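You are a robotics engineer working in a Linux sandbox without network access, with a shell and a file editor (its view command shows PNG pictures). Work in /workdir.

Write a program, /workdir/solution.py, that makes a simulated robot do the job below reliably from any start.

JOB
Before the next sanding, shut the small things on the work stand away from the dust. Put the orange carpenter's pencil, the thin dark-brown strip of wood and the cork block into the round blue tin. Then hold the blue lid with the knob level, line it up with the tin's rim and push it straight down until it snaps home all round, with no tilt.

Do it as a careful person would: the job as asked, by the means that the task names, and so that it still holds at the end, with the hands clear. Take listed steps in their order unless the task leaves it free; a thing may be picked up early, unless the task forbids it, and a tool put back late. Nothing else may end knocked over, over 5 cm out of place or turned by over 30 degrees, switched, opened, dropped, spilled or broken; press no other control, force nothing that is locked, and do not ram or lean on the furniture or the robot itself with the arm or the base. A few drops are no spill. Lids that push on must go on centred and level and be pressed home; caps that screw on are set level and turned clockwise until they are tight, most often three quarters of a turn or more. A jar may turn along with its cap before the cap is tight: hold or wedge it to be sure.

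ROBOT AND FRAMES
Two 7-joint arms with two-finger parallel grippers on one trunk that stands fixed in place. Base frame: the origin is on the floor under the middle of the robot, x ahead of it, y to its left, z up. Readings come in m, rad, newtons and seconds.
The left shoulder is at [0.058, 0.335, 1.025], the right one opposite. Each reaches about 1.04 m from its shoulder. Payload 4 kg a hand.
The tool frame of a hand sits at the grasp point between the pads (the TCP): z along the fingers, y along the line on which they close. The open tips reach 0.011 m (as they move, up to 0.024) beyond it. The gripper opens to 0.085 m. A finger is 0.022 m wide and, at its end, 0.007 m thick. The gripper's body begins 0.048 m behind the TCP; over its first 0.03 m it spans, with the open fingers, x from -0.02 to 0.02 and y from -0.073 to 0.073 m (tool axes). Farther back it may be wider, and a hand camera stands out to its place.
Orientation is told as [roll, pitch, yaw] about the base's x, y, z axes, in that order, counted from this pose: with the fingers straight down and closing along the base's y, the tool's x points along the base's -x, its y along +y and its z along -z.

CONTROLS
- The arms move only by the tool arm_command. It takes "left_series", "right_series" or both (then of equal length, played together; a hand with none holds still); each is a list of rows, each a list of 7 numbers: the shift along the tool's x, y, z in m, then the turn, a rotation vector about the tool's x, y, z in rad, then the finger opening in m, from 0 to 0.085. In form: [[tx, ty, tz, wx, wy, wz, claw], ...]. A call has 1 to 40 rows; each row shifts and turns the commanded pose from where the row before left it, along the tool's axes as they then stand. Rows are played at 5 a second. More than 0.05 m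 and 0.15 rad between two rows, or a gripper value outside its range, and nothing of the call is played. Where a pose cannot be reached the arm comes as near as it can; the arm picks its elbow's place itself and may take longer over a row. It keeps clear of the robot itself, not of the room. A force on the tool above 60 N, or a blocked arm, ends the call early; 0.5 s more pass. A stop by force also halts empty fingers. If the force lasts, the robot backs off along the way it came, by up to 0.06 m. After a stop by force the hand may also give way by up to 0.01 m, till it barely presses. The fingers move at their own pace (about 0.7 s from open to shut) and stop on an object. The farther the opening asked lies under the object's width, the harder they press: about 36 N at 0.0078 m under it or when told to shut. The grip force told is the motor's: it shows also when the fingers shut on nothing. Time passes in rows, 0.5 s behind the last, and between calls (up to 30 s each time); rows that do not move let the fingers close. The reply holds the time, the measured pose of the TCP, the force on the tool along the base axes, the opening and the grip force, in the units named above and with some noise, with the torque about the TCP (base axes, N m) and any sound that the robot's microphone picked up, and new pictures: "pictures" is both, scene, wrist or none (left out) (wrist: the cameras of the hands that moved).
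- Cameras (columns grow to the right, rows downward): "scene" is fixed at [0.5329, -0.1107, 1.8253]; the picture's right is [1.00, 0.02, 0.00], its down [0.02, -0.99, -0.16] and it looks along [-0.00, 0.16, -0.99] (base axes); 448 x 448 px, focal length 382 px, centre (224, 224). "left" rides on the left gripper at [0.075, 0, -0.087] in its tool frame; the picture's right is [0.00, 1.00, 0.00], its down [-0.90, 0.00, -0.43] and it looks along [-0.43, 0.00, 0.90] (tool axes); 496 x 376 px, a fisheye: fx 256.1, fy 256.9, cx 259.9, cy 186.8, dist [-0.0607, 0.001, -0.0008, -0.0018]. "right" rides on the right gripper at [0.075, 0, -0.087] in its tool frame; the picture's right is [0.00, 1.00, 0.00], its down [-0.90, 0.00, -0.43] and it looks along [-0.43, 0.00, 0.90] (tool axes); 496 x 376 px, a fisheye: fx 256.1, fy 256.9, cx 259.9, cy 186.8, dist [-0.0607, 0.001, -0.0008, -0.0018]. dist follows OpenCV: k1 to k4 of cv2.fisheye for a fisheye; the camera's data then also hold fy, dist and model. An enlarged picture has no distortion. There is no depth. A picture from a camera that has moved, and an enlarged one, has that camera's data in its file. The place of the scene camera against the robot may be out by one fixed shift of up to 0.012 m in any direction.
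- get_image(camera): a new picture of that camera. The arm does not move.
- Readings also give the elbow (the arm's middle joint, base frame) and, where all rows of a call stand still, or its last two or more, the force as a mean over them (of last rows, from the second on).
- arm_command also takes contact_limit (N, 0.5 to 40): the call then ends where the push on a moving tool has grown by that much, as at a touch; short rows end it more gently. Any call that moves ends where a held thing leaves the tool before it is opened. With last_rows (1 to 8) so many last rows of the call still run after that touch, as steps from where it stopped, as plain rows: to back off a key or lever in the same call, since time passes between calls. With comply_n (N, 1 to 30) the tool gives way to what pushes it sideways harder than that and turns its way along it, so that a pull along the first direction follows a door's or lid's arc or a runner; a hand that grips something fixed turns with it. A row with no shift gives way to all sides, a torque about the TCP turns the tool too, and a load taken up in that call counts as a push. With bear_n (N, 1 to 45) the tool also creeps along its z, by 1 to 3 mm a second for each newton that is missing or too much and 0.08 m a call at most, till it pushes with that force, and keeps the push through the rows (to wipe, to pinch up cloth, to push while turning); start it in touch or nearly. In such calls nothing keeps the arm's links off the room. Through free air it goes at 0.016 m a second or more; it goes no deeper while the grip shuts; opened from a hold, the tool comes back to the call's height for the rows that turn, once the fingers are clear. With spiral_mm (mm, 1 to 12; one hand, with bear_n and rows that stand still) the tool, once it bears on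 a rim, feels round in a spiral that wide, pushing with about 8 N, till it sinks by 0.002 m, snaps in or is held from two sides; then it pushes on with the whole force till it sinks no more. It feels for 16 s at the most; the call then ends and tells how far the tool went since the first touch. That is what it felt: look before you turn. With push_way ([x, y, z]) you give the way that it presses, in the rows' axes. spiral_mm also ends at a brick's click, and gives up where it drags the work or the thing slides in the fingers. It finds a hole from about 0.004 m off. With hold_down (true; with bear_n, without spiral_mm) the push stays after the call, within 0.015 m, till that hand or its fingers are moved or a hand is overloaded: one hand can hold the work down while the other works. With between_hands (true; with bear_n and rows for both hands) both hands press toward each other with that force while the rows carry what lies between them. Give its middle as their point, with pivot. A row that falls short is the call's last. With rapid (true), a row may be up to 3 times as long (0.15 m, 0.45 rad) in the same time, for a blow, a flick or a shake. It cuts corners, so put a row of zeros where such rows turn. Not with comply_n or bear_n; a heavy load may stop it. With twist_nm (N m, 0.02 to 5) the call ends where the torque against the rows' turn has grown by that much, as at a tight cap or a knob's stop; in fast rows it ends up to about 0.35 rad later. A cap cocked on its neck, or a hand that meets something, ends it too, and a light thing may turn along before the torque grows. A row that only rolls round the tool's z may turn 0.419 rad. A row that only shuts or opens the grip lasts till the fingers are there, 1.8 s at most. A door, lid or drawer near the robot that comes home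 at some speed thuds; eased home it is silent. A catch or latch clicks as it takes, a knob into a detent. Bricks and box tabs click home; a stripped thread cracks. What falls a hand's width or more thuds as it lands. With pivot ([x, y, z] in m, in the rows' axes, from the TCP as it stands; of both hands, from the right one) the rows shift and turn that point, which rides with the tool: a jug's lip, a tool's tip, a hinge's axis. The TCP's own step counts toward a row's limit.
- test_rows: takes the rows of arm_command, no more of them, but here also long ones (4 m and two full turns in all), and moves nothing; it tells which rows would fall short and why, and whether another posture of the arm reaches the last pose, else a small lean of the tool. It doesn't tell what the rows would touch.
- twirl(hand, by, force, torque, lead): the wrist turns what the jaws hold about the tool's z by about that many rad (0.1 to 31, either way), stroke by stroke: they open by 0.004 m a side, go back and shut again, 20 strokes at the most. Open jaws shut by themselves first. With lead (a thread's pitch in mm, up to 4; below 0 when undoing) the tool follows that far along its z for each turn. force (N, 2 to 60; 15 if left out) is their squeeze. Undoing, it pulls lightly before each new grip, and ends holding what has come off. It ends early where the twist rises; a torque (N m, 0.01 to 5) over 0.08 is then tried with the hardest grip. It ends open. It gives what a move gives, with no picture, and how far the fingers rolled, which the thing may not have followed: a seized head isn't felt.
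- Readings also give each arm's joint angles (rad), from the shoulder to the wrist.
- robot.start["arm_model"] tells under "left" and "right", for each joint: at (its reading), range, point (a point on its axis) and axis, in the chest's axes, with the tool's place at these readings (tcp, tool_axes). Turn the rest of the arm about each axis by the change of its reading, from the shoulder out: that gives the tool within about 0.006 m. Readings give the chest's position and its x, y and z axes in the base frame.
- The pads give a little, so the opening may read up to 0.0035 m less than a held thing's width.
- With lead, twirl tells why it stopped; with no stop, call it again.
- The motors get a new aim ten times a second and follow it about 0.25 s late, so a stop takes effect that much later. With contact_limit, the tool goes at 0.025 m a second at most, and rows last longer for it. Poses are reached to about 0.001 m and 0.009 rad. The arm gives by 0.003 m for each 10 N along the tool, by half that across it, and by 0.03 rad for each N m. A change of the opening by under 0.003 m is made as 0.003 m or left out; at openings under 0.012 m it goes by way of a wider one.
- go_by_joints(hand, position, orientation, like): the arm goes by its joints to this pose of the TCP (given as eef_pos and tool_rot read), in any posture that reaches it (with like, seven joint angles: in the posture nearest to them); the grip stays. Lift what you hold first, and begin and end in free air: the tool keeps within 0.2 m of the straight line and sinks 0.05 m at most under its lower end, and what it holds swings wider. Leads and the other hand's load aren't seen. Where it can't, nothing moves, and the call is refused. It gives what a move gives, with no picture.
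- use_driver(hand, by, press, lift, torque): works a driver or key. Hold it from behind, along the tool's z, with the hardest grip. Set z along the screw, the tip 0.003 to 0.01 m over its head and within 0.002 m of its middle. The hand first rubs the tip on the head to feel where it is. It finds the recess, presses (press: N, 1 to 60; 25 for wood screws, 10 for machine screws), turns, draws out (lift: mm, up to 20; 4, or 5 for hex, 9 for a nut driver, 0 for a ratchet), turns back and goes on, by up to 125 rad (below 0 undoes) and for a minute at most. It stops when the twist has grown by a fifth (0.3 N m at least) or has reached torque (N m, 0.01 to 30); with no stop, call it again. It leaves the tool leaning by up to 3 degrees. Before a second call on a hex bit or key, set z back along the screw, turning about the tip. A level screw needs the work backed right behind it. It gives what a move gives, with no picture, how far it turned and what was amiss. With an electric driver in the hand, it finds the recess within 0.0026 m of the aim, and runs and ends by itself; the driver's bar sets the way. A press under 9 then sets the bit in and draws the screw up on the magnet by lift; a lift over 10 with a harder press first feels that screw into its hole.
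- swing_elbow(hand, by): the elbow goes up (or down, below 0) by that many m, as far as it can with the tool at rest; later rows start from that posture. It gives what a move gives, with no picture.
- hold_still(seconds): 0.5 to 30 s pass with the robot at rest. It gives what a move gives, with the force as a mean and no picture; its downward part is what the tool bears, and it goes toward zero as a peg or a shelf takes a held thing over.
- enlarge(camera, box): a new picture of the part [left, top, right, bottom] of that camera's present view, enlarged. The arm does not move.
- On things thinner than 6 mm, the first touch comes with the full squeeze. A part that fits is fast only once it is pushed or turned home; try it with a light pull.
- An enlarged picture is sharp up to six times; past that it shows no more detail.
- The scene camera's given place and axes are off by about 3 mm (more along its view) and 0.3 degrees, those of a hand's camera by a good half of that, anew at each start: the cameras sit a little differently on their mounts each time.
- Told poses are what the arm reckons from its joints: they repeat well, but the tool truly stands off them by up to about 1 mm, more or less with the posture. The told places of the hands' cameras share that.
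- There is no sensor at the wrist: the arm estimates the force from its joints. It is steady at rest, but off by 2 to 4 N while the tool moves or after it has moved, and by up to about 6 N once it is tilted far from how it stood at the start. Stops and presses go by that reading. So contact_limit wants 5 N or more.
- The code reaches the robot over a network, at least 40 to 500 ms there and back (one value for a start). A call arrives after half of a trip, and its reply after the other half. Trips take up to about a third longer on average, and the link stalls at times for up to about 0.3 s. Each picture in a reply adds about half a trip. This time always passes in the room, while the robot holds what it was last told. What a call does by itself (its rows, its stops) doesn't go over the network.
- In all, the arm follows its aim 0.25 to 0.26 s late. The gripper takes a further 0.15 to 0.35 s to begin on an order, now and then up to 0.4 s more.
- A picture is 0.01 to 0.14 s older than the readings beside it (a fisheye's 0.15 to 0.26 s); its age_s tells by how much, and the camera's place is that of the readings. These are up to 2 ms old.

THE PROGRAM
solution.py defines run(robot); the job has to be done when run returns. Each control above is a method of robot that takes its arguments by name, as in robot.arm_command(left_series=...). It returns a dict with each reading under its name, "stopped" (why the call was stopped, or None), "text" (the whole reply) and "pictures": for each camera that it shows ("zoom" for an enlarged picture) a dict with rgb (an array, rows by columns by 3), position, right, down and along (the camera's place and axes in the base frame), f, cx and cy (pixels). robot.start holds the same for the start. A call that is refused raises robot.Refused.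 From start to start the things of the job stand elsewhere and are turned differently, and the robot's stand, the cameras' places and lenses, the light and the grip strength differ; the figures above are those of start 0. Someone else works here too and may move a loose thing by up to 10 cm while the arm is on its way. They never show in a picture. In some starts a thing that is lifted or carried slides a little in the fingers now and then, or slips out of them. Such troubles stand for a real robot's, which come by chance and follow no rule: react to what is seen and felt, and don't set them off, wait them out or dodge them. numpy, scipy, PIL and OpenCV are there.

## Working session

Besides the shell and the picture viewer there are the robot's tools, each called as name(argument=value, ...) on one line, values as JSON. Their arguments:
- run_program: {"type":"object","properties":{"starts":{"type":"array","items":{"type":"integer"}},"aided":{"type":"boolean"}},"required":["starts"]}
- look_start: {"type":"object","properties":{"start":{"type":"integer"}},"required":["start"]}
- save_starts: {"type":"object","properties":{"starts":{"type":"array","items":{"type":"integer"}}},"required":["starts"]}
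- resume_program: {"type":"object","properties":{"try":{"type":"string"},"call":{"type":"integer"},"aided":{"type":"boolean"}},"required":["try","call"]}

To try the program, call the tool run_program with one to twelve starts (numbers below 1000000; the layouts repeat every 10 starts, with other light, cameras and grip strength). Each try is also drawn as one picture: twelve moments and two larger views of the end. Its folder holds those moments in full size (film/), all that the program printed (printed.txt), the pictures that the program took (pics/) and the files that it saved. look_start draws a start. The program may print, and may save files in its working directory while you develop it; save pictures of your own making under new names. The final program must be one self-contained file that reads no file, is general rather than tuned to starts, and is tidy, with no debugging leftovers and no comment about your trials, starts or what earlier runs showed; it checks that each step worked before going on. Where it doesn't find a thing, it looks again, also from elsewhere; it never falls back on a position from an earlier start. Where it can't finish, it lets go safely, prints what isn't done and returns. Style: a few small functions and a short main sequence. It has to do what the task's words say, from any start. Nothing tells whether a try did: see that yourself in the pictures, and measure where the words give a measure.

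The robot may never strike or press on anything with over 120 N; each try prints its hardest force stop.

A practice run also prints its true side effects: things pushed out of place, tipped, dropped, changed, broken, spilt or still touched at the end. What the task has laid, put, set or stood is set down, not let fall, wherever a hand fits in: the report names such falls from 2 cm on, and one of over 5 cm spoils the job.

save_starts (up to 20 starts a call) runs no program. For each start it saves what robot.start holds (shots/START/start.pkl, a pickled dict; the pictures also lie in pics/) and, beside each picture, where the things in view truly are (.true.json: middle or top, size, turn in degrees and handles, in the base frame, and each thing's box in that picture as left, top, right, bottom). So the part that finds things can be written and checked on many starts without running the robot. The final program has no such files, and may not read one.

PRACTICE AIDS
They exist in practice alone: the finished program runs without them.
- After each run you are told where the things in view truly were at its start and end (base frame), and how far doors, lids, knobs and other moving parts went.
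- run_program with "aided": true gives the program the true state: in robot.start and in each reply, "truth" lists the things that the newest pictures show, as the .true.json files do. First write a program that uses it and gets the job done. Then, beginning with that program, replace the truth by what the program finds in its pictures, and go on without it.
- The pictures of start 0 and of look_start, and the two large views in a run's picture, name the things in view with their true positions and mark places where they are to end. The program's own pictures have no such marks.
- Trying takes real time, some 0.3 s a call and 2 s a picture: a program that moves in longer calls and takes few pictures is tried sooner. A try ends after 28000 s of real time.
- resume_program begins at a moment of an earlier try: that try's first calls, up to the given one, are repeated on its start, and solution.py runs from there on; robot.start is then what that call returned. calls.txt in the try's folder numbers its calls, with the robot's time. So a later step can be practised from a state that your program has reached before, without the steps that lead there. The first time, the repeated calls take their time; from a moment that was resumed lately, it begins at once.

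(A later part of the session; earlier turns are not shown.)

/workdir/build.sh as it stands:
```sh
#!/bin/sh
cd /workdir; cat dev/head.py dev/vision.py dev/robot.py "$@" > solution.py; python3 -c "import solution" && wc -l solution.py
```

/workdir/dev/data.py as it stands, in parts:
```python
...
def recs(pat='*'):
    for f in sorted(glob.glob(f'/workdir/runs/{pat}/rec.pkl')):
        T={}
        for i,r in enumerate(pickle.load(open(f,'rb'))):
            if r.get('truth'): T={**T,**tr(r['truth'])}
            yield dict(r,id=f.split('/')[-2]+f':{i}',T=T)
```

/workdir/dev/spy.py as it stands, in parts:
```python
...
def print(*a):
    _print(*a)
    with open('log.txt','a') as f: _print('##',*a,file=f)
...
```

```bash
cd /workdir && cat dev/robot.py && cat dev/spy.py dev/drop.py summ.py dev/data.py
```

```text
# ---------------------------------------------------------------- the robot

class Hand:
    """One arm with its gripper and camera. Every move is reckoned from the measured pose."""

    def __init__(self, robot, side):
        self.robot, self.side = robot, side
        self.mirror = np.array([1, 1 if side == "left" else -1, 1])
        self.shoulder = SHOULDER * self.mirror
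        self.easy_yaw = EASY_YAW * self.mirror[1]
        self.opening = WIDE_OPEN
        self.snapped = None             # whether the lid was last heard to snap on or to pop off
        self.resting_pose = None        # where what it holds can be put down again
        self.read(robot.start)

    def read(self, reply):
        self.position = np.array(reply[f"{self.side}_eef_pos"])
        self.angles = self.unwound(reply[f"{self.side}_tool_rot"])
        self.gap = reply[f"{self.side}_finger_gap"]
        self.push = reply[f"{self.side}_wrist_force"][2]
        self.stopped = reply["stopped"]
        heard = "".join(line for line in reply["text"].splitlines() if line.startswith("heard"))
        if "snap" in heard or "pop" in heard:
            self.snapped = heard.rfind("snap") > heard.rfind("pop")

    def unwound(self, angles, period=2 * np.pi):
        """The same roll, pitch and yaw, with the yaw as near to the easy one as it can be."""
        off = (angles[2] - self.easy_yaw + period / 2) % period - period / 2
        return np.array([angles[0], angles[1], self.easy_yaw + off])

    def angles_for(self, yaw, normal=UP):
        """Fingers that come down against a normal and close across a line of this yaw."""
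        return turned(self.unwound([0.0, 0.0, yaw], np.pi), swing(UP, normal))

    def beyond_reach(self, point):
        """By how much the arm is too short to stand upright over a point, as a level vector."""
        outward = (point - self.shoulder) * (1, 1, 0)
        reach = np.sqrt(ARM_REACH ** 2 - (point[2] + HAND_LENGTH - self.shoulder[2]) ** 2)
        return outward * max(0.0, 1.0 - reach / norm(outward))

    def holds(self):
        return self.opening == 0.0 and self.gap > 0.004

    def look(self):
        return self.robot.get_image(camera=self.side)["pictures"][self.side]

    def play(self, steps, **options):
        rows = np.c_[steps, np.full(len(steps), self.opening)].tolist()
        self.read(self.robot.arm_command(**{f"{self.side}_series": rows}, **options))

    def grip(self, opening):
        self.opening = min(opening, WIDE_OPEN)
        self.play(np.zeros((1, 6)))

    def move(self, position, angles=None, step=0.04, **options):
        start = np.r_[self.position, self.angles]
        change = np.r_[position, self.angles if angles is None else self.unwound(angles)] - start
        count = min(int(max(norm(change[:3]) / step, np.abs(change[3:]).sum() / 0.13)) + 1, 40)
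        poses = np.linspace(start, start + change, count + 1)
        frames = Rotation.from_euler("xyz", poses[:, 3:]) * FINGERS_DOWN
        back = frames[:-1].inv()
        self.play(np.c_[back.apply(np.diff(poses[:, :3], axis=0)), (back * frames[1:]).as_rotvec()],
                  **options)

    def go(self, position, angles=None, wary=False):
        """Move through free air and make sure of arriving; if wary, slowly and by feel."""
        if self.opening == 0.0 and not self.holds():
            raise Setback(f"the {self.side} hand has lost its hold")
        self.move(position, angles, **({"step": 0.01, "contact_limit": 10} if wary else {}))
        if self.stopped or norm(self.position - position) > 0.015:
            raise Setback(f"the {self.side} hand did not get there: {self.stopped or 'too far'}")

    def hover(self, point, height, angles=None):
        """Go to this height over a point, or as near to that as the arm reaches."""
        above = np.r_[point[:2], height]
        self.go(above - self.beyond_reach(above), angles)

    def feel(self, position):
        """Creep toward a point and stop at the first touch."""
        self.move(position, step=0.003, contact_limit=6)

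    def let_go(self):
        self.grip(self.gap + 0.012)

    def rise(self, height):
        """Go up to a height, drawing in where the arm is too short."""
        above = np.r_[self.position[:2], height]
        if height > self.position[2]:
            self.move(above - self.beyond_reach(above))

    def park(self):
        """Go to the side, out of the fixed camera's way and into a posture that suits the job."""
        if norm(self.position - PARKING * self.mirror) > 0.01:
            self.rise(PARKING[2] - 0.02)
            self.read(self.robot.go_by_joints(
                hand=self.side, position=(PARKING * self.mirror).tolist(),
                orientation=[0.0, 0.0, self.easy_yaw], like=PARKING_JOINTS))


def turned(angles, turn):
    return (turn * Rotation.from_euler("xyz", angles)).as_euler("xyz")


class Stand:
    """The work stand: the hands at it, and where the tin and the lid were last seen."""

    def __init__(self, robot):
        self.robot = robot
        self.hands = [Hand(robot, "right"), Hand(robot, "left")]
        self.rim = None
        self.lid_place = None

    def hand_for(self, point):
        """The right hand if it reaches with ease, else the nearer one."""
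        return min(self.hands, key=lambda hand: max(norm((point - hand.shoulder)[:2]), 0.65))

    def clear(self):
        for hand in self.hands:
            hand.park()

    def views(self):
        """Pictures of the whole stand: the fixed camera's, then the hands' from several places."""
        self.clear()
        yield self.robot.get_image(camera="scene")["pictures"]["scene"]
        for lookout in LOOKOUTS:
            for hand in self.hands:
                hand.go(lookout * hand.mirror)
                picture = hand.look()
                hand.park()
                yield picture

    def search(self, name, find):
        for picture in self.views():
            found = find(picture)
            if found.score > 0.55:
                return found
        raise Setback(f"the {name} is nowhere to be seen")


# ---------------------------------------------------------------- the steps

def look_into_tin(stand, hand=None):
    """Measure the rim from right above it, searching for the tin if need be; gives the picture."""
    for afresh in (stand.rim is None, True):
        near = stand.rim if not afresh else stand.search("tin", lambda picture: find_disc(
            picture, METAL, TIN_RADIUS, STAND, np.arange(0.65, 1.0, 0.02))).centre
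        hand = hand or stand.hand_for(near)
        hand.opening = WIDE_OPEN
        for _ in range(3):
            hand.go(near + 0.06 * UP, hand.angles_for(hand.easy_yaw))
            picture = hand.look()
            rim = see_rim(picture, near)
            if rim is None:
                break
            if norm(rim - near) < 0.015:
                stand.rim = rim
                return picture
            near = rim
    raise Setback("the tin's rim cannot be made out")


def take(stand, hand, name, grasp, see):
    """Come down on a thing, looking again on the way, and shut the fingers on it.

    see(picture, grasp) gives the grasp anew from the hand's picture, or None.
    """
    hand.opening = min(grasp.width + 0.022, WIDE_OPEN)
    hand.hover(grasp.foot, stand.rim[2] + 0.12, hand.angles_for(grasp.yaw))
    grasp = see(hand.look(), grasp)
    if grasp is None:
        raise Setback(f"the {name} is not where it was seen")
    axis = grasp.normal - hand.beyond_reach(grasp.foot + 0.05 * UP) / HAND_LENGTH
    axis /= norm(axis)
    angles, ready = hand.angles_for(grasp.yaw, axis), (grasp.height + 0.04) * axis
    hand.hover(grasp.foot + ready, stand.rim[2] + 0.10, angles)
    hand.go(grasp.foot + ready, angles, wary=True)

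    closer = see(hand.look(), grasp)
    if (closer is None or norm(closer.foot - grasp.foot) > 0.015
            or abs(np.sin(closer.yaw - grasp.yaw)) > 0.15):
        raise Setback(f"the {name} has moved")
    hand.go(closer.foot + ready, angles)
    hand.feel(closer.foot + (fingertips(hand.opening) - 0.006) * axis)
    lift = fingertips(grasp.width) - fingertips(hand.opening) + 0.1 * grasp.height
    hand.move(hand.position + lift * axis)
    hand.grip(0.0)
    if abs(hand.gap - grasp.width) > 0.005:
        hand.let_go()
        raise Setback(f"the fingers did not get hold of the {name}")
    hand.resting_pose = hand.position, hand.angles
    return closer


def fingertips(opening):
    """How far the fingertips reach beyond the TCP."""
    return np.interp(opening, [0.02, 0.04, 0.06, 0.085], [0.0243, 0.0226, 0.019, 0.011])


def put_back(stand, hand):
    """Set down gently whatever a hand still holds."""
    if hand.holds():
        hand.rise(stand.rim[2] + 0.07)
    if hand.holds():
        position, angles = hand.resting_pose
        hand.move(np.r_[position[:2], hand.position[2]], angles)
    if hand.holds():
        hand.feel(position - 0.04 * UP)
    if hand.opening == 0.0:
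        hand.let_go()


def bar_grasp(bar):
    return bar and Grasp(bar.centre - bar.size[2] * UP, UP, bar.yaw, *bar.size[1:])


def lid_grasp(lid, yaw):
    return lid and Grasp(lid.centre + LID_CROWN * lid.normal, lid.normal, yaw,
                         KNOB_WIDTH, KNOB_HEIGHT)


def lies_in_tin(stand, thing, hand=None):
    """Does the tin's floor show this thing as well as those that went in before it?"""
    picture = look_into_tin(stand, hand)
    astride = see_bar(picture, thing, stand.rim, 0.11, [0.01])
    if astride and astride.centre[2] > stand.rim[2]:
        return False
    earlier = [other for other in THINGS[:THINGS.index(thing)]
               if other.close_colour == thing.close_colour]
    least = sum(share * other.sizes[-1][0] * other.sizes[-1][1]
                for share, others in ((1.0, earlier), (0.3, [thing])) for other in others)
    return floor_cover(picture, thing.close_colour, stand.rim) > least


def lay_in_tin(stand, hand, thing, grasp):
    """Carry the held thing over its place in the tin, lower it till it touches, and let go."""
    hang = fingertips(grasp.width) + 0.1 * grasp.height
    height = stand.rim[2] + CLEARANCE + hang
    along = np.array([np.cos(thing.yaw), np.sin(thing.yaw), 0.0])
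    aside = thing.offset * np.cross(UP, along)
    hand.rise(height)
    hand.hover(stand.rim + aside, height, hand.unwound([*hand.angles[:2], thing.yaw], np.pi))
    for _ in range(3):
        picture = hand.look()
        rim = see_rim(picture, stand.rim)
        if rim is None:
            raise Setback("the tin is not where it was seen")
        held = see_bar(picture, thing, hand.position - (hang - grasp.height) * UP, 0.04, [0.0])
        off_centre = along * ((held.centre - hand.position) @ along) if held else 0.0
        settled, stand.rim = norm(rim - stand.rim) < 0.015, rim
        hand.hover(rim + aside - off_centre, height)
        if settled:
            break
    floor = stand.rim[2] - TIN_DEPTH
    hand.feel(np.r_[hand.position[:2], floor + hang - 0.012])
    if not hand.holds() or hand.position[2] - hang > floor + 0.03:
        raise Setback(f"the {thing.name} did not come down to the tin's floor")
    hand.let_go()
    hand.rise(stand.rim[2] + 0.06)


def put_away(stand, thing, again):
    """Put one thing into the tin. After a setback it may have fallen in already."""
    if (again or stand.rim is None) and lies_in_tin(stand, thing):
        return
    bar = stand.search(thing.name, lambda picture: find_bar(
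        picture, thing.colour, thing.sizes, STAND, stand.rim[2] - TIN_DEPTH))
    hand = stand.hand_for(bar.centre)
    grasp = take(stand, hand, thing.name, bar_grasp(bar), lambda picture, near: bar_grasp(see_bar(
        picture, thing, near.foot + near.height * UP, 0.13, [0.0, 0.045, 0.09])))
    lay_in_tin(stand, hand, thing, grasp)
    if not lies_in_tin(stand, thing, hand):
        raise Setback(f"the {thing.name} is not seen in the tin")


def held_lid(hand):
    lid = see_lid(hand.look(), hand.position - 0.03 * UP)
    if lid is None or not hand.holds():
        raise Setback("the lid is not in the fingers")
    return lid


def line_up(stand, hand):
    """Bring the held lid level over the rim; gives how far its foot is above the rim."""
    goal = stand.rim + (LID_SKIRT + 0.008) * UP
    for _ in range(6):
        lid = held_lid(hand)
        if lid.normal is UP and norm((lid.centre - goal)[:2]) < 0.0008:
            return lid.centre[2] - LID_SKIRT - stand.rim[2]
        turn = swing(lid.normal, UP)
        hand.go(goal + turn.apply(hand.position - lid.centre), turned(hand.angles, turn))
    raise Setback("the lid does not come into line with the rim")


def lower_onto_rim(stand, hand):
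    """Lower the lid till it touches, and try again unless its skirt has gone round the rim."""
    for _ in range(3):
        above, start = line_up(stand, hand), hand.position
        hand.feel(start - (above + LID_OVERLAP + 0.01) * UP)
        if hand.holds() and start[2] - hand.position[2] > above + 0.55 * LID_OVERLAP:
            return
        hand.go(start + 0.005 * UP)
    raise Setback("the lid does not go over the rim")


def press_home(hand):
    """Push straight down, harder step by step, till the lid snaps; then ease off and let go."""
    start, rest, depth = hand.position[2], hand.push, 0.0
    while not hand.snapped and hand.push - rest < 48.0 and depth < 0.045:
        hand.move(hand.position - 0.002 * UP)
        depth += 0.002
    strain = depth - (start - hand.position[2])
    if strain > 0.002:
        hand.move(hand.position + (strain - 0.0015) * UP)
    hand.let_go()


def sits_home(stand, lid):
    """Does the lid lie level on the tin, with its skirt round the rim?"""
    seat = stand.rim + (LID_SKIRT - LID_OVERLAP) * UP
    return (lid is not None and lid.normal is UP and abs(lid.centre[2] - seat[2]) < 0.005
            and norm((lid.centre - seat)[:2]) < 0.015)


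def shut_tin(stand, again):
    """Fetch the lid, line it up and snap it on. One that lies askew on the tin is put off first."""
    lid = stand.search("lid", lambda picture: find_disc(
        picture, BLUE, LID_RADIUS, STAND, stand.rim[2] + np.arange(-0.09, 0.04, 0.02)))
    hand = stand.hand_for(lid.centre)
    on_tin = norm((lid.centre - stand.rim)[:2]) < TIN_RADIUS + LID_RADIUS - 0.03
    if not on_tin:
        look_into_tin(stand, hand)
    grasp = take(stand, hand, "lid", lid_grasp(lid, hand.easy_yaw), lambda picture, near: lid_grasp(
        see_lid(picture, near.foot), hand.easy_yaw))
    hand.resting_pose = stand.lid_place = stand.lid_place or hand.resting_pose
    if not sits_home(stand, held_lid(hand)):
        if on_tin:
            raise Setback("the lid lies askew on the tin")
        height = stand.rim[2] + CLEARANCE + 0.045
        hand.rise(height)
        hand.hover(stand.rim, height, turned(hand.angles, swing(grasp.normal, UP)))
        lower_onto_rim(stand, hand)
    press_home(hand)
    hand.rise(stand.rim[2] + 0.08)
    if hand.snapped is False or not sits_home(stand, see_lid(hand.look(), stand.rim)):
        raise Setback("the lid does not sit home")


def persist(stand, step, *arguments):
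    """Try a step till it works; after each setback put down what is held and stand clear."""
    for attempt in range(TRIES):
        try:
            step(stand, *arguments, again=attempt > 0)
            return True
        except (Setback, stand.robot.Refused) as setback:
            print(f"Setback: {setback}")
        for hand in stand.hands:
            put_back(stand, hand)
            hand.park()
    return False


def run(robot):
    stand = Stand(robot)
    left_out = [thing.name for thing in THINGS if not persist(stand, put_away, thing)]
    if left_out:
        print(f"Not done: the {' and the '.join(left_out)} not in the tin, and the lid not on.")
    elif not persist(stand, shut_tin):
        print("Not done: the things are in the tin, but its lid is not snapped on.")
    else:
        print("Done: the things are in the tin and its lid is snapped on.")
    stand.clear()


# ---- development wrapper: logs every call
import pickle as _pickle, sys as _sys
_print=print
def print(*a):
    _print(*a)
    with open('log.txt','a') as f: _print('##',*a,file=f)
_SHORT={"carpenter's pencil":'pencil','sapele offcut':'strip','cork block':'cork','biscuit tin':'tin','lid':'lid'}
class _Spy:
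    def __init__(s,r): s.r=r; s.start=r.start; s.Refused=r.Refused; s.n=0; s.rec=[]; s.T={}; s.note(r.start)
    def log(s,*a):
        with open('log.txt','a') as f: _print(*a,file=f)
    def note(s,o):
        for t in o.get('truth') or []:
            n=_SHORT.get(t['name'])
            if n and 'centre' in t:
                v=(t['centre'],t['yaw'],t['tilt'])
                if s.T.get(n)!=v: s.log('        T',n,*v)
                s.T[n]=v
    def __getattr__(s,name):
        def call(**k):
            s.n+=1
            f=_sys._getframe(1); names=[]
            while f and f.f_code.co_name not in('_run','run','persist'):
                if f.f_code.co_name not in('play','move','<lambda>'): names.append(f.f_code.co_name)
                f=f.f_back
            tag='<'.join(names[:3])
            try: o=s.pre(s,name,k,tag) or getattr(s.r,name)(**k)
            except s.Refused as e: s.log(s.n,tag,'REFUSED',e); raise
            side=k.get('hand') or k.get('camera') or ('left' if 'left_series' in k else 'right')
            if name=='get_image': s.log(s.n,tag,'picture',side)
            else:
                extra=[l[:70] for l in o['text'].split('\n') if not l.startswith(('left','right','chest','clock')) and 'picture' not in l and l.strip()]
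                s.log(s.n,f"{o['clock']:.0f}",side[0],tag,o[side+'_eef_pos'],o[side+'_tool_rot'],'F',o[side+'_wrist_force'],'g',o[side+'_finger_gap'],*extra)
            s.note(o)
            for c,p in o.get('pictures',{}).items():
                s.rec.append(dict(n=s.n,tag=tag,cam=c,pic=p,truth=o.get('truth'),o={a:b for a,b in o.items() if a not in('pictures','truth')}))
            s.hook(s,name,k,o,tag)
            return o
        return call
_Spy.hook=staticmethod(lambda *a:None)
_Spy.pre=staticmethod(lambda *a:None)
def _wrap(name):
    fn=globals()[name]
    def w(*a,**k):
        r=fn(*a,**k)
        with open('log.txt','a') as f, np.printoptions(precision=4,suppress=True):
            _print('        =',name,*([np.round(x,4) for x in r] if isinstance(r,tuple) else [r]),file=f)
        return r
    globals()[name]=w
for _n in ('see_bar','see_rim','see_lid','floor_cover'): _wrap(_n)
_run=run
def run(robot):
    spy=_Spy(robot)
    try: _run(spy)
    finally: _pickle.dump(spy.rec,open('rec.pkl','wb'))


# ---- test only: let each thing fall once somewhere along its carry
_DROP_RANGE=(0.3,0.95)
_DROP_WHICH={13:1,16:1,60:1,21:1}
_dropped={}
def _pre(s,name,k,tag):
    if name!='arm_command' or not tag.startswith(('go<hover<lay_in_tin','go<hover<shut_tin')): return
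    key=list(k)[0]; side=key.split('_')[0]; rows=np.array(k[key])
    if norm(rows[:,:3].sum(0))<0.1: return
    gap=s.gap[side]*1000; kind=min((13,16,60,21),key=lambda w:abs(w-gap))
    if _dropped.get(kind,0)>=_DROP_WHICH.get(kind,0): return
    _dropped[kind]=_dropped.get(kind,0)+1
    rng=np.random.default_rng([kind,_dropped[kind],int(abs(s.start['left_eef_pos'][1])*1e4)]); f=rng.uniform(*_DROP_RANGE)
    fine=np.repeat(rows,2,axis=0); fine[:,:6]/=2
    n=int(round(f*len(fine))); part=fine[:n+3].copy(); part[max(n-2,0):,6]=min(0.085,gap/1000+0.03)
    s.r.arm_command(**{key:part.tolist()+[[0]*6+[part[-1,6]]]*3})
    o=s.r.arm_command(**{key:[[0]*6+[0.0]]}); o['stopped']='INJECTED: the held thing left the tool'; o['text']+='\nINJECTED %d at %.2f left the tool'%(kind,f)
    return o
def _hook(s,name,k,o,tag):
    s.__dict__.setdefault('gap',{})
    for side in('left','right'):
        if side+'_finger_gap' in o: s.gap[side]=o[side+'_finger_gap']
_Spy.pre=staticmethod(_pre); _Spy.hook=staticmethod(_hook)
import sys,glob,re
for d in sorted(sum((glob.glob('/workdir/runs/'+p) for p in sys.argv[1:]),[]),key=lambda s:(s.split('_')[0],int(s.split('start')[-1]))):
    try: L=open(d+'/log.txt').read().split('\n')
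    except FileNotFoundError: continue
    last={}; out=[]; prev=None
    for i,l in enumerate(L):
        if l.startswith('        T '): last[l.split()[1]]=l.split(None,2)[2]
        if l.startswith('##') and 'Done:' not in l and 'left the tool' not in l:
            if l!=prev: out.append('      '+l[:110])
            else: out[-1]+=' +'
            prev=l
        elif 'left the tool' in l and l[0]!='#' or 'REFUSED' in l:
            prev=None; T=[]
            for m in L[i+1:i+7]:
                if m.startswith('        T '): T.append(m.strip()[2:])
                elif m[:1].isdigit(): break
            out.append('   '+l.split()[0]+' '+('inj' if 'INJ' in l else 'SLIP '+l.split()[3])+' '+'; '.join(T))
    snd=' '.join(re.search(r'heard: ([a-z, ]+?)( stopped| INJ|$)',l).group(1) for l in L if 'heard:' in l)
    print(d.split('/')[-1],'lid',last.get('lid'),'tin',last.get('tin'),'|',snd); print(*out,sep='\n') if out else None
import pickle,json,glob,numpy as np
NAMES={"carpenter's pencil":'pencil','sapele offcut':'strip','cork block':'cork','biscuit tin':'tin','lid':'lid'}
def tr(things): return {NAMES.get(t['name'],t['name']):t for t in things if 'centre' in t}
def starts(cams=('scene',)):
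    for d in sorted(glob.glob('/workdir/shots/*'),key=lambda s:int(s.split('/')[-1])):
        s=pickle.load(open(d+'/start.pkl','rb')); T={}
        for c in ('scene','left','right'): T.update(tr(json.load(open(f'{d}/pics/000_{c}.true.json'))['things']))
        for c in cams: yield dict(id=d.split('/')[-1],tag='start',cam=c,pic=s['pictures'][c],T=T,o=s)
def recs(pat='*'):
    for f in sorted(glob.glob(f'/workdir/runs/{pat}/rec.pkl')):
        T={}
        for i,r in enumerate(pickle.load(open(f,'rb'))):
            if r.get('truth'): T={**T,**tr(r['truth'])}
            yield dict(r,id=f.split('/')[-2]+f':{i}',T=T)
```

```bash
cd /workdir && ./build.sh && ls runs | tail -20
```

```text
658 solution.py
007_start3
008_start6
008_start8
009_start6
010_start0
010_start10
010_start11
010_start12
010_start13
010_start14
010_start15
010_start2
010_start8
010_start9
011_start21
011_start22
011_start23
011_start24
011_start25
011_start26
```

run_program(starts=[30,31])

```text
start 30: the program ran to its end; ended at 209 s after 95 calls; force stops 0; side effects: none; picture: runs/012_start30/film.png
truly, at the start (base frame, m): carpenter's pencil middle [0.662, -0.12, 0.759], turned -172.0 degrees; biscuit tin top [0.44, 0.1, 0.778], turned 180.0 degrees; sapele offcut middle [0.675, -0.22, 0.759], turned -176.0 degrees; cork block middle [0.699, 0.272, 0.771], turned -85.0 degrees; biscuit tin middle [0.44, 0.1, 0.816], turned 180.0 degrees; orbital sander switch middle [0.48, -0.37, 0.92], turned to 0.1 degrees (shut 0.0, open 50.0); lid middle [0.45, -0.15, 0.791], turned 180.0 degrees; orbital sander middle [0.464, -0.367, 0.841], turned -100.0 degrees; long MDF board middle [0.45, -0.14, 0.765], turned -79.0 degrees; 120 grit sanding disc middle [0.545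, 0.325, 0.757], turned -160.0 degrees
truly, at the end (base frame, m): carpenter's pencil middle [0.43, 0.111, 0.781], turned -138.0 degrees; biscuit tin top [0.44, 0.1, 0.778], turned 180.0 degrees; sapele offcut middle [0.45, 0.086, 0.786], turned -138.0 degrees; cork block middle [0.434, 0.104, 0.805], turned -48.0 degrees; biscuit tin middle [0.44, 0.1, 0.816], turned 180.0 degrees; orbital sander switch middle [0.48, -0.37, 0.92], turned to -0.0 degrees (shut 0.0, open 50.0); 120 grit sanding disc middle [0.475, -0.705, 0.757], turned -140.0 degrees; orbital sander middle [0.464, -0.367, 0.841], turned -100.0 degrees; 180 grit sanding disc middle [0.6, -0.71, 0.757], turned 180.0 degrees; cordless work light switch middle [0.796, -0.56, 0.842], turned to -0.0 degrees (shut 0.0, open 50.0); 120 grit sanding disc middle [0.545, 0.325, 0.757], turned -160.0 degrees; cordless work light middle [0.786, -0.499, 0.796], turned -171.0 degrees; work light's battery pack release key middle [0.774, -0.425, 0.802], turned to -0.0 degrees (shut 0.0, open 14.0)
truly, parts that move: orbital sander switch turns from 0 (shut) to 50 (open) degrees: 0.1 at the start, 0 to 0.1 on the way, -0 at the end; cordless work light switch turns from 0 (shut) to 50 (open) degrees: -0 at the start, -0 to -0 on the way, -0 at the end; work light's battery pack release key turns from 0 (shut) to 14 (open) degrees: -0 at the start, -0 to -0 on the way, -0 at the end
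Setback: the wood strip did not come down to the tin's floor
Done: the things are in the tin and its lid is snapped on.

start 31: the program ran to its end; ended at 217 s after 97 calls; force stops 0; side effects: none; picture: runs/012_start31/film.png
truly, at the start (base frame, m): carpenter's pencil middle [0.662, -0.22, 0.759], turned -172.0 degrees; biscuit tin top [0.44, 0.0, 0.778], turned 180.0 degrees; sapele offcut middle [0.687, -0.398, 0.759], turned 95.0 degrees; cork block middle [0.7, 0.2, 0.771], turned 180.0 degrees; biscuit tin middle [0.44, 0.0, 0.816], turned 180.0 degrees; orbital sander switch middle [0.48, -0.47, 0.92], turned to 0.1 degrees (shut 0.0, open 50.0); lid middle [0.45, -0.25, 0.791], turned 180.0 degrees; long MDF board middle [0.45, -0.24, 0.765], turned -79.0 degrees; orbital sander middle [0.464, -0.467, 0.841], turned -100.0 degrees
truly, at the end (base frame, m): carpenter's pencil middle [0.43, 0.011, 0.781], turned -138.0 degrees; biscuit tin top [0.44, 0.0, 0.778], turned 180.0 degrees; sapele offcut middle [0.45, -0.013, 0.781], turned 43.0 degrees; cork block middle [0.436, 0.002, 0.8], turned 133.0 degrees; biscuit tin middle [0.44, 0.0, 0.816], turned 180.0 degrees; orbital sander switch middle [0.48, -0.47, 0.92], turned to -0.0 degrees (shut 0.0, open 50.0); orbital sander middle [0.464, -0.467, 0.841], turned -101.0 degrees; 120 grit sanding disc middle [0.475, -0.805, 0.757], turned -140.0 degrees; 180 grit sanding disc middle [0.6, -0.81, 0.757], turned 180.0 degrees; cordless work light switch middle [0.796, -0.66, 0.842], turned to -0.0 degrees (shut 0.0, open 50.0); work light's battery pack release key middle [0.774, -0.525, 0.802], turned to -0.0 degrees (shut 0.0, open 14.0); work light's battery pack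 middle [0.765, -0.467, 0.799], turned -171.0 degrees; cordless work light middle [0.786, -0.599, 0.796], turned -171.0 degrees
truly, parts that move: orbital sander switch turns from 0 (shut) to 50 (open) degrees: 0.1 at the start, 0 to 0.1 on the way, -0 at the end; cordless work light switch turns from 0 (shut) to 50 (open) degrees: -0 at the start, -0 to -0 on the way, -0 at the end; work light's battery pack release key turns from 0 (shut) to 14 (open) degrees: -0 at the start, -0 to -0 on the way, -0 at the end
Done: the things are in the tin and its lid is snapped on.
```

View /workdir/runs/012_start30/film.png

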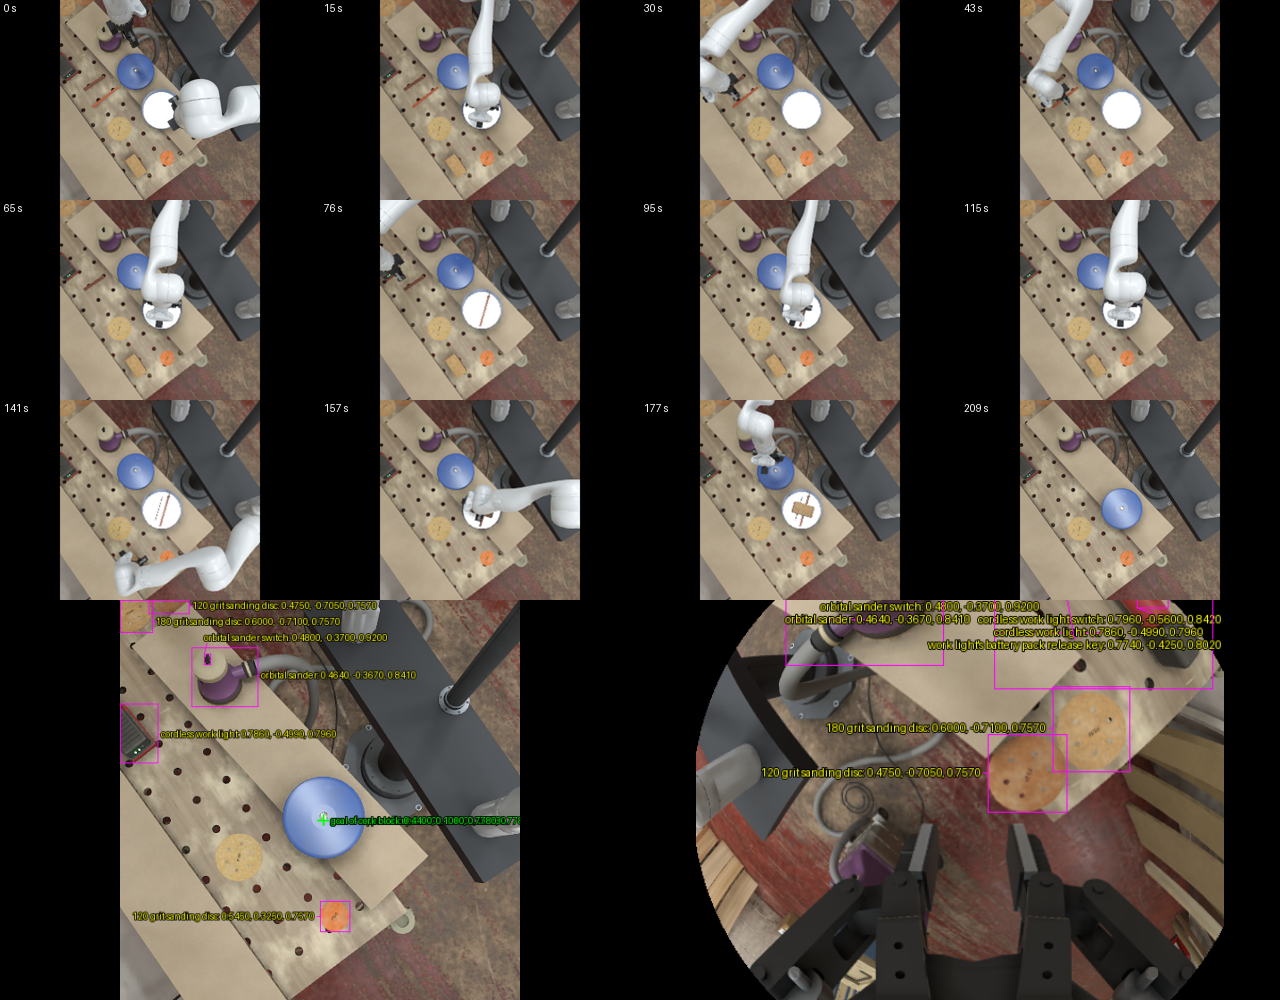

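```bash
cd /workdir && ls runs/012_start30 runs/012_start30/pics | head -80; cut -c1-220 runs/012_start30/calls.txt | sed -n 20,55p
```

```text
runs/012_start30:
calls.txt
film
film.png
pics
printed.txt
solution.py

runs/012_start30/pics:
000_left.json
000_left.png
000_right.json
000_right.png
000_scene.json
000_scene.png
004_scene.json
004_scene.png
006_right.json
006_right.png
009_right.json
009_right.png
013_scene.json
013_scene.png
015_right.json
015_right.png
020_right.json
020_right.png
029_right.json
029_right.png
036_right.json
036_right.png
041_scene.json
041_scene.png
043_right.json
043_right.png
048_right.json
048_right.png
057_right.json
057_right.png
066_right.json
066_right.png
070_scene.json
070_scene.png
072_left.json
072_left.png
076_left.json
076_left.png
084_left.json
084_left.png
092_left.json
092_left.png
096_scene.json
096_scene.png
098_right.json
098_right.png
100_right.json
100_right.png
104_right.json
104_right.png
110_right.json
110_right.png
113_right.json
113_right.png
118_right.json
118_right.png
20 45.8 s arm_command
21 49.0 s arm_command
22 49.3 s get_image
23 51.3 s arm_command
24 59.2 s arm_command
25 60.5 s arm_command
26 62.1 s arm_command
27 63.2 s arm_command
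28 63.4 s get_image
29 65.2 s arm_command
30 70.3 s go_by_joints
31 70.6 s get_image
32 74.7 s arm_command
33 74.9 s get_image
34 76.1 s arm_command
35 83.9 s arm_command
36 84.1 s get_image
37 85.4 s arm_command
38 88.5 s arm_command
39 89.4 s arm_command
40 90.7 s arm_command
41 92.4 s arm_command
42 95.1 s arm_command
43 95.4 s get_image
44 96.7 s arm_command
45 98.5 s arm_command
46 99.8 s arm_command
47 102.1 s arm_command
48 107.5 s go_by_joints
49 112.6 s arm_command
50 112.8 s get_image
51 115.1 s arm_command
52 120.4 s go_by_joints
53 120.7 s get_image
54 124.7 s arm_command
55 124.9 s get_image
```

```bash
cd /workdir && cat mont.py; python3 -c "
from PIL import Image
ims=[Image.open(f'runs/012_start30/pics/{n}_right.png') for n in ('048','057','066')]
W=Image.new('RGB',(496*3,376))
for i,m in enumerate(ims): W.paste(m,(496*i,0))
W.save('pics/a.png')"
```

```text
import sys
from PIL import Image, ImageDraw
def mont(files,out,cols=3,scale=1.0):
    ims=[Image.open(f).convert('RGB') for f in files]
    ims=[i.resize((int(i.width*scale),int(i.height*scale)),Image.LANCZOS) for i in ims]
    w=max(i.width for i in ims);h=max(i.height for i in ims)
    cols=min(cols,len(ims))
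    M=Image.new('RGB',(w*cols,h*((len(ims)+cols-1)//cols)))
    for j,i in enumerate(ims):
        ImageDraw.Draw(i).text((3,3),files[j].replace('runs/','').replace('/pics','').replace('.png',''),fill=(0,255,0))
        M.paste(i,(w*(j%cols),h*(j//cols)))
    M.save(out)
if __name__=='__main__':
    mont(sys.argv[4:],sys.argv[1],int(sys.argv[2]),float(sys.argv[3]))
```

View /workdir/pics/a.png

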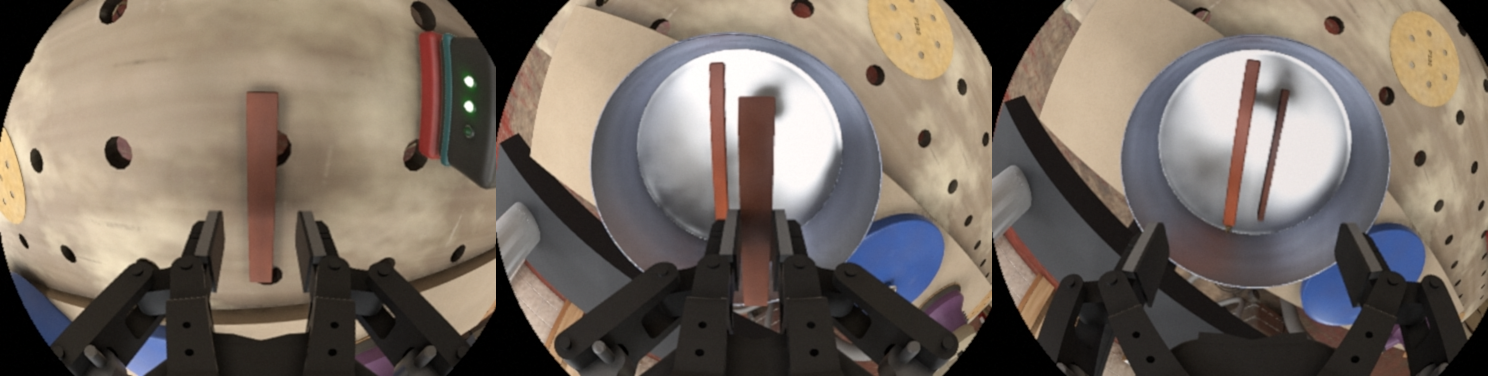

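```bash
cd /workdir && grep -h "left the tool" runs/00*/log.txt runs/010*/log.txt | grep -v '^##' | cut -c1-200; echo; grep -n "line_up" runs/011_start25/log.txt | head -3; awk '/line_up/{f=1} f' runs/011_start25/log.txt | cut -c1-170 | grep -v picture | sed -n 1,75p
```

```text
21 44 r go<hover<lay_in_tin [0.4625, 0.0278, 0.9072] [-0.001, 0.0, -2.482] F [-0.4, -1.9, 0.1] g 0.0 stopped in row 8 (right hand): the held thing left the tool; the comma

282:183 look<held_lid<line_up picture right
285:184 381 r go<line_up<lower_onto_rim [0.3896, 0.1003, 0.9115] [0.002, 0.002, -2.253] F [0.0, 0.2, -0.4] g 0.0211
287:185 look<held_lid<line_up picture right
        T lid [0.391, 0.102, 0.899] 179.0 0
        = see_lid [0.3902 0.1035 0.8956] [0. 0. 1.] 0.7444
184 381 r go<line_up<lower_onto_rim [0.3896, 0.1003, 0.9115] [0.002, 0.002, -2.253] F [0.0, 0.2, -0.4] g 0.0211
        T lid [0.39, 0.1, 0.884] 179.0 0
        = see_lid [0.3898 0.1008 0.8814] [0. 0. 1.] 0.7444
186 383 r go<line_up<lower_onto_rim [0.3899, 0.1025, 0.9121] [0.002, 0.002, -2.253] F [-0.8, -0.5, -0.8] g 0.0211
        T lid [0.39, 0.102, 0.885] 179.0 0
        = see_lid [0.3902 0.1032 0.882 ] [0. 0. 1.] 0.7444
188 384 r go<line_up<lower_onto_rim [0.389, 0.1011, 0.9105] [0.002, 0.002, -2.253] F [-1.0, 0.8, -0.8] g 0.0211
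        T lid [0.389, 0.101, 0.883] 179.0 0
        T lid [0.389, 0.1, 0.884] 179.0 0
        = see_lid [0.3889 0.1019 0.8806] [0. 0. 1.] 0.7444
190 385 r go<line_up<lower_onto_rim [0.3901, 0.1015, 0.9122] [0.002, 0.002, -2.253] F [0.0, 0.5, -1.4] g 0.0211
        T lid [0.391, 0.101, 0.885] 179.0 0
        = see_lid [0.3907 0.1022 0.8826] [0. 0. 1.] 0.7444
192 386 r go<line_up<lower_onto_rim [0.3887, 0.1012, 0.9107] [0.002, 0.002, -2.253] F [1.1, 0.4, -1.6] g 0.0211
        T lid [0.389, 0.1, 0.883] 179.0 0
        = see_lid [0.3886 0.1017 0.8802] [0. 0. 1.] 0.7444
194 387 r go<line_up<lower_onto_rim [0.3902, 0.1014, 0.9111] [0.002, 0.0, -2.253] F [0.6, -0.2, -1.0] g 0.0211
        T lid [0.39, 0.101, 0.884] 179.0 0
## Setback: the lid does not come into line with the rim
195 388 r rise<put_back [0.3901, 0.1018, 0.9314] [0.002, 0.0, -2.253] F [0.5, 1.2, -2.2] g 0.0211
        T lid [0.39, 0.101, 0.904] 179.0 0
196 390 r put_back [0.4004, -0.1498, 0.9316] [0.004, 0.002, -2.253] F [-0.2, 2.0, -1.9] g 0.0211
        T lid [0.4, -0.15, 0.905] 179.0 0
197 397 r feel<put_back [0.401, -0.1491, 0.8177] [0.004, 0.002, -2.252] F [-1.4, 0.0, 2.0] g 0.0211 stopped in row 32 (right hand): the force on the tool changed by as mu
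        T lid [0.401, -0.15, 0.791] 180.0 0
198 398 r grip<let_go<put_back [0.4011, -0.149, 0.8177] [0.004, 0.002, -2.253] F [-0.5, -0.4, 1.5] g 0.0328
199 400 r rise<park [0.4011, -0.1493, 1.0304] [-0.002, 0.004, -2.253] F [-0.1, 0.8, -1.7] g 0.0328
200 404 r park [0.4502, -0.6004, 1.0505] [-0.004, 0.004, -2.253] F [1.1, 0.5, -0.3] g 0.0328
202 409 r go<look_into_tin<shut_tin [0.3877, 0.1006, 0.9181] [0.005, -0.002, -2.25] F [0.1, 0.8, -0.3] g 0.0846
        = see_rim [0.3903 0.1024 0.8605]
204 412 r go<hover<take [0.4011, -0.1564, 0.9789] [-0.002, 0.0, -2.25] F [-0.2, 1.3, 0.0] g 0.0429
        = see_lid [ 0.401  -0.1485  0.7849] [0. 0. 1.] 1.0
206 413 r go<hover<take [0.4004, -0.1483, 0.9602] [-0.002, -0.002, -2.25] F [-0.5, -0.5, 0.4] g 0.0429
207 418 r go<take<shut_tin [0.401, -0.1491, 0.8483] [-0.002, 0.0, -2.25] F [0.8, 0.3, 0.6] g 0.0429
        = see_lid [ 0.4008 -0.1482  0.787 ] [0. 0. 1.] 0.8667
209 420 r go<take<shut_tin [0.401, -0.149, 0.8487] [0.007, 0.001, -2.25] F [0.4, 1.0, 0.3] g 0.0429
210 423 r feel<take<shut_tin [0.4009, -0.1487, 0.8148] [0.005, 0.002, -2.25] F [-0.5, -0.2, 0.8] g 0.0429 stopped in row 14 (right hand): the force on the tool changed by
211 424 r take<shut_tin [0.3997, -0.1485, 0.8185] [0.007, 0.002, -2.25] F [0.5, 0.4, -1.6] g 0.0429
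212 426 r grip<take<shut_tin [0.4, -0.1484, 0.8187] [0.007, 0.002, -2.25] F [-0.4, 1.5, -0.2] g 0.0211
        T lid [0.4, -0.149, 0.791] 180.0 0
        = see_lid [ 0.4    -0.1475  0.7876] [0. 0. 1.] 0.7444
214 428 r rise<shut_tin [0.4003, -0.1485, 0.9254] [0.007, 0.002, -2.25] F [-0.6, 0.2, -0.6] g 0.0211
        T lid [0.4, -0.149, 0.898] 180.0 0
215 430 r go<hover<shut_tin [0.3899, 0.1028, 0.9254] [0.007, 0.0, -2.25] F [0.1, 0.0, -1.5] g 0.0211
        T lid [0.39, 0.102, 0.897] 180.0 0
        = see_lid [0.39   0.1033 0.8943] [0. 0. 1.] 0.7444
217 430 r go<line_up<lower_onto_rim [0.3906, 0.1012, 0.9122] [0.005, 0.002, -2.25] F [-0.3, -0.3, -0.1] g 0.0211
        T lid [0.391, 0.101, 0.884] 180.0 0
        = see_lid [0.3906 0.1024 0.8811] [0. 0. 1.] 0.7444
219 433 r feel<lower_onto_rim<shut_tin [0.3899, 0.1012, 0.8899] [0.007, 0.002, -2.25] F [-0.8, -0.6, -2.1] g 0.0211 heard: snap stopped in row 10 (right hand): the force 
        T pencil [0.384, 0.115, 0.781] -138.0 180
        T lid [0.39, 0.1, 0.862] 180.0 0
220 435 r grip<let_go<press_home [0.3905, 0.1021, 0.8908] [0.007, 0.002, -2.25] F [-0.5, 0.2, -0.3] g 0.0328 heard: pop
        T strip [0.401, 0.089, 0.781] 43.0 0
        T cork [0.386, 0.104, 0.8] 132.0 178
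        T tin [0.39, 0.101, 0.816] -180.0 0
        T lid [0.391, 0.101, 0.863] 180.0 0
221 436 r rise<shut_tin [0.39, 0.1015, 0.9413] [0.005, 0.002, -2.249] F [-0.2, 0.6, -1.9] g 0.0328
## Setback: the lid does not sit home
222 437 r rise<park [0.3901, 0.1015, 1.0296] [0.007, 0.002, -2.249] F [0.0, -0.1, -1.5] g 0.0328
223 442 r park [0.4494, -0.6006, 1.0498] [0.002, -0.003, -2.246] F [-0.6, 0.7, -0.4] g 0.0328
225 447 r go<hover<take [0.3908, 0.0991, 0.9831] [0.0, 0.0, -2.255] F [-1.1, -0.1, 0.2] g 0.0429
        = see_lid [0.39   0.1023 0.8578] [0. 0. 1.] 0.8889
227 448 r go<hover<take [0.3905, 0.1024, 0.9614] [-0.002, 0.002, -2.247] F [-0.8, 0.2, -0.4] g 0.0429
228 450 r go<take<shut_tin [0.3897, 0.1026, 0.9192] [-0.004, 0.003, -2.247] F [-1.0, 0.7, 0.3] g 0.0429
        = see_lid [0.3902 0.1022 0.8595] [0. 0. 1.] 0.8611
230 451 r go<take<shut_tin [0.3904, 0.1021, 0.9218] [-0.002, -0.005, -2.255] F [-0.4, 2.3, -0.9] g 0.0429
231 454 r feel<take<shut_tin [0.3905, 0.1022, 0.8866] [-0.002, -0.005, -2.255] F [0.2, 1.0, -1.0] g 0.0429 heard: snap stopped in row 14 (right hand): the force on the to
        T lid [0.39, 0.101, 0.862] 180.0 0
232 455 r take<shut_tin [0.3903, 0.1018, 0.8906] [-0.002, -0.005, -2.255] F [-0.4, 1.4, -1.5] g 0.0429
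233 456 r grip<take<shut_tin [0.39, 0.1021, 0.891] [0.005, -0.003, -2.257] F [0.7, 1.1, -0.4] g 0.0211
        T cork [0.385, 0.104, 0.8] 132.0 178
        = see_lid [0.3898 0.1024 0.8587] [0. 0. 1.] 0.75
```

```bash
cd /workdir && grep -h "grip<take" runs/01[01]*/log.txt | awk '{print $(NF)}' | sort | uniq -c | awk '{printf "%s×%s ", $2,$1}'
```

```text
0.0×10 0.0027×1 0.0033×1 0.0127×2 0.0128×7 0.0129×5 0.013×1 0.0132×1 0.0133×3 0.0158×1 0.0159×3 0.016×17 0.0161×6 0.0163×1 0.0204×1 0.0205×2 0.0207×1 0.0208×1 0.0211×5 0.0212×5 0.0213×3 0.0598×1 0.06×9 0.0601×6 0.0602×1 0.0605×1 
```

```bash
cd /workdir && cat dev/t6.py; python3 - <<'E'
import sys; sys.path.insert(0,'dev')
from data import *
n=0
for r in recs('011*'):
    if 'take' in r['tag'] and 'shut' not in r['tag']:
        for k in ('pencil','strip','cork'):
            t=r['T'].get(k)
            if t and t['tilt'] not in (0,180,179,1,178,2): print(r['id'],r['n'],r['tag'],k,t['centre'],t['yaw'],t['tilt']); n+=1
    if n>40: break
print({k:v for k,v in r['T']['pencil'].items()})
E
```

```text
import sys,time; sys.path.insert(0,'dev')
from data import *
exec(open('dev/head.py').read()+open('dev/vision.py').read())
np.set_printoptions(precision=2,suppress=True,linewidth=170)
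S={};rng=np.random.default_rng(0)
TH=dict(zip(('pencil','strip','cork'),THINGS))
def add(k,v): S.setdefault(k,[]).append(v)
for r in list(starts())+list(recs('006*')):
    T=r['T'];pic=r['pic'];tag=r['tag']
    n=NAMES.get(tag.split(' ',1)[-1]); t0=time.process_time()
    if r['cam']=='scene':
        if 'end' in tag or 'drop' in tag or 'tin' not in T or 'lid' not in T: continue
        c=np.array(T['tin']['centre']);c[2]=0.859
        d=find_disc(pic,METAL,TIN_RADIUS,STAND,np.arange(0.65,1.05,0.02))
        add('TIN '+tag,[d.score,norm((d.centre-c)[:2])*1000,d.centre[2],time.process_time()-t0])
        d=find_disc(pic,BLUE,LID_RADIUS,STAND,np.arange(0.74,0.9,0.02))
        add('LID '+tag,[d.score,norm((d.centre-T['lid']['centre'])[:2])*1000,d.centre[2]])
        continue
    if n in TH:
        th=TH[n]; t=T[n]; c=np.array(t['centre'])+[0,0,t['size'][2]/2]
        b=see_bar(pic,th,c+rng.uniform(-.01,.01,3),0.13 if tag.startswith('hover') else 0.04,(0,.045,.09) if tag.startswith('hover') else (0,))
        add(tag,[b.score,*((b.centre-c)*1000),time.process_time()-t0] if b else [0,0,0,0,0])
    if tag=='tin' or tag.startswith(('over','placed')) and n!='lid':
        c=np.array(T['tin']['centre']);c[2]=0.859; t0=time.process_time()
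        d=see_rim(pic,c+rng.uniform(-.05,.05,3)*[1,1,0]+[0,0,0.0])
        add('RIM '+tag,[1,*((d-c)*1000),time.process_time()-t0] if d is not None else [0,0,0,0,0])
        if not tag.startswith('over'): add('COVER '+tag,[floor_cover(pic,REDDISH,c)*1e4,floor_cover(pic,TAN,c)*1e4])
    if n=='lid':
        c=np.array(T['lid']['centre']);c[2]+=LID_SKIRT-0.017
        d=see_lid(pic,c+rng.uniform(-.03,.03,3))
        add(tag,[d.score,*((d.centre-c)*1000),np.degrees(np.arccos(d.normal[2]))-T['lid']['tilt'],time.process_time()-t0] if d else [0]*6)
for k,v in sorted(S.items()):
    v=np.array(v); print(f'{k:32}',len(v),'min',v.min(0),'max',v.max(0))
011_start21:8 31 look<take<put_away pencil [0.605, -0.149, 0.77] -167.0 173
011_start21:9 34 look<take<put_away pencil [0.605, -0.149, 0.77] -167.0 173
011_start21:12 48 look<take<put_away pencil [0.605, -0.149, 0.77] -167.0 173
011_start21:13 51 look<take<put_away pencil [0.605, -0.149, 0.77] -167.0 173
011_start21:16 65 look<take<put_away pencil [0.605, -0.149, 0.77] -167.0 173
011_start21:17 68 look<take<put_away pencil [0.605, -0.149, 0.77] -167.0 173
011_start21:20 82 look<take<put_away pencil [0.605, -0.149, 0.77] -167.0 173
011_start21:21 85 look<take<put_away pencil [0.605, -0.149, 0.77] -167.0 173
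011_start21:24 99 look<take<put_away pencil [0.605, -0.149, 0.77] -167.0 173
011_start21:25 102 look<take<put_away pencil [0.605, -0.149, 0.77] -167.0 173
011_start21:27 112 look<take<put_away pencil [0.605, -0.149, 0.77] -167.0 173
011_start21:28 115 look<take<put_away pencil [0.605, -0.149, 0.77] -167.0 173
011_start21:31 131 look<take<put_away pencil [0.605, -0.149, 0.77] -167.0 173
011_start21:31 131 look<take<put_away strip [0.529, -0.092, 0.776] 30.0 13
011_start21:34 142 look<take<put_away pencil [0.605, -0.149, 0.77] -167.0 173
011_start21:34 142 look<take<put_away strip [0.53, -0.092, 0.776] 30.0 15
011_start21:37 153 look<take<put_away pencil [0.605, -0.149, 0.77] -167.0 173
011_start21:37 153 look<take<put_away strip [0.53, -0.092, 0.776] 30.0 15
011_start21:40 164 look<take<put_away pencil [0.605, -0.149, 0.77] -167.0 173
011_start21:40 164 look<take<put_away strip [0.53, -0.092, 0.776] 30.0 15
011_start21:43 175 look<take<put_away pencil [0.605, -0.149, 0.77] -167.0 173
011_start21:43 175 look<take<put_away strip [0.53, -0.092, 0.776] 30.0 15
011_start21:45 182 look<take<put_away pencil [0.605, -0.149, 0.77] -167.0 173
011_start21:45 182 look<take<put_away strip [0.53, -0.092, 0.776] 30.0 15
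011_start21:46 185 look<take<put_away pencil [0.605, -0.149, 0.77] -167.0 173
011_start21:46 185 look<take<put_away strip [0.53, -0.092, 0.776] 30.0 15
011_start22:33 112 look<take<put_away pencil [0.528, -0.045, 0.777] -144.0 13
011_start22:34 115 look<take<put_away pencil [0.528, -0.045, 0.777] -144.0 13
011_start22:37 131 look<take<put_away pencil [0.528, -0.044, 0.777] -144.0 13
011_start22:38 134 look<take<put_away pencil [0.528, -0.044, 0.777] -144.0 13
011_start22:41 148 look<take<put_away pencil [0.532, -0.048, 0.776] -143.0 12
011_start22:42 151 look<take<put_away pencil [0.533, -0.049, 0.776] -144.0 12
011_start22:45 165 look<take<put_away pencil [0.536, -0.053, 0.776] -147.0 11
011_start22:46 168 look<take<put_away pencil [0.536, -0.053, 0.776] -147.0 11
011_start22:50 184 look<take<put_away pencil [0.54, -0.058, 0.776] -151.0 11
011_start22:51 187 look<take<put_away pencil [0.54, -0.058, 0.776] -151.0 11
011_start22:54 201 look<take<put_away pencil [0.542, -0.062, 0.776] -155.0 11
011_start22:55 204 look<take<put_away pencil [0.542, -0.062, 0.776] -155.0 11
011_start22:57 214 look<take<put_away pencil [0.546, -0.069, 0.776] -160.0 11
011_start22:57 214 look<take<put_away strip [0.537, -0.004, 0.778] -160.0 10
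011_start22:58 217 look<take<put_away pencil [0.546, -0.069, 0.776] -160.0 11
011_start22:58 217 look<take<put_away strip [0.537, -0.004, 0.778] -160.0 10
{'name': "carpenter's pencil", 'centre': [0.546, -0.069, 0.776], 'size': [0.17, 0.013, 0.007], 'yaw': -160.0, 'tilt': 11, 'foot_top_z': [0.756, 0.796]}
```

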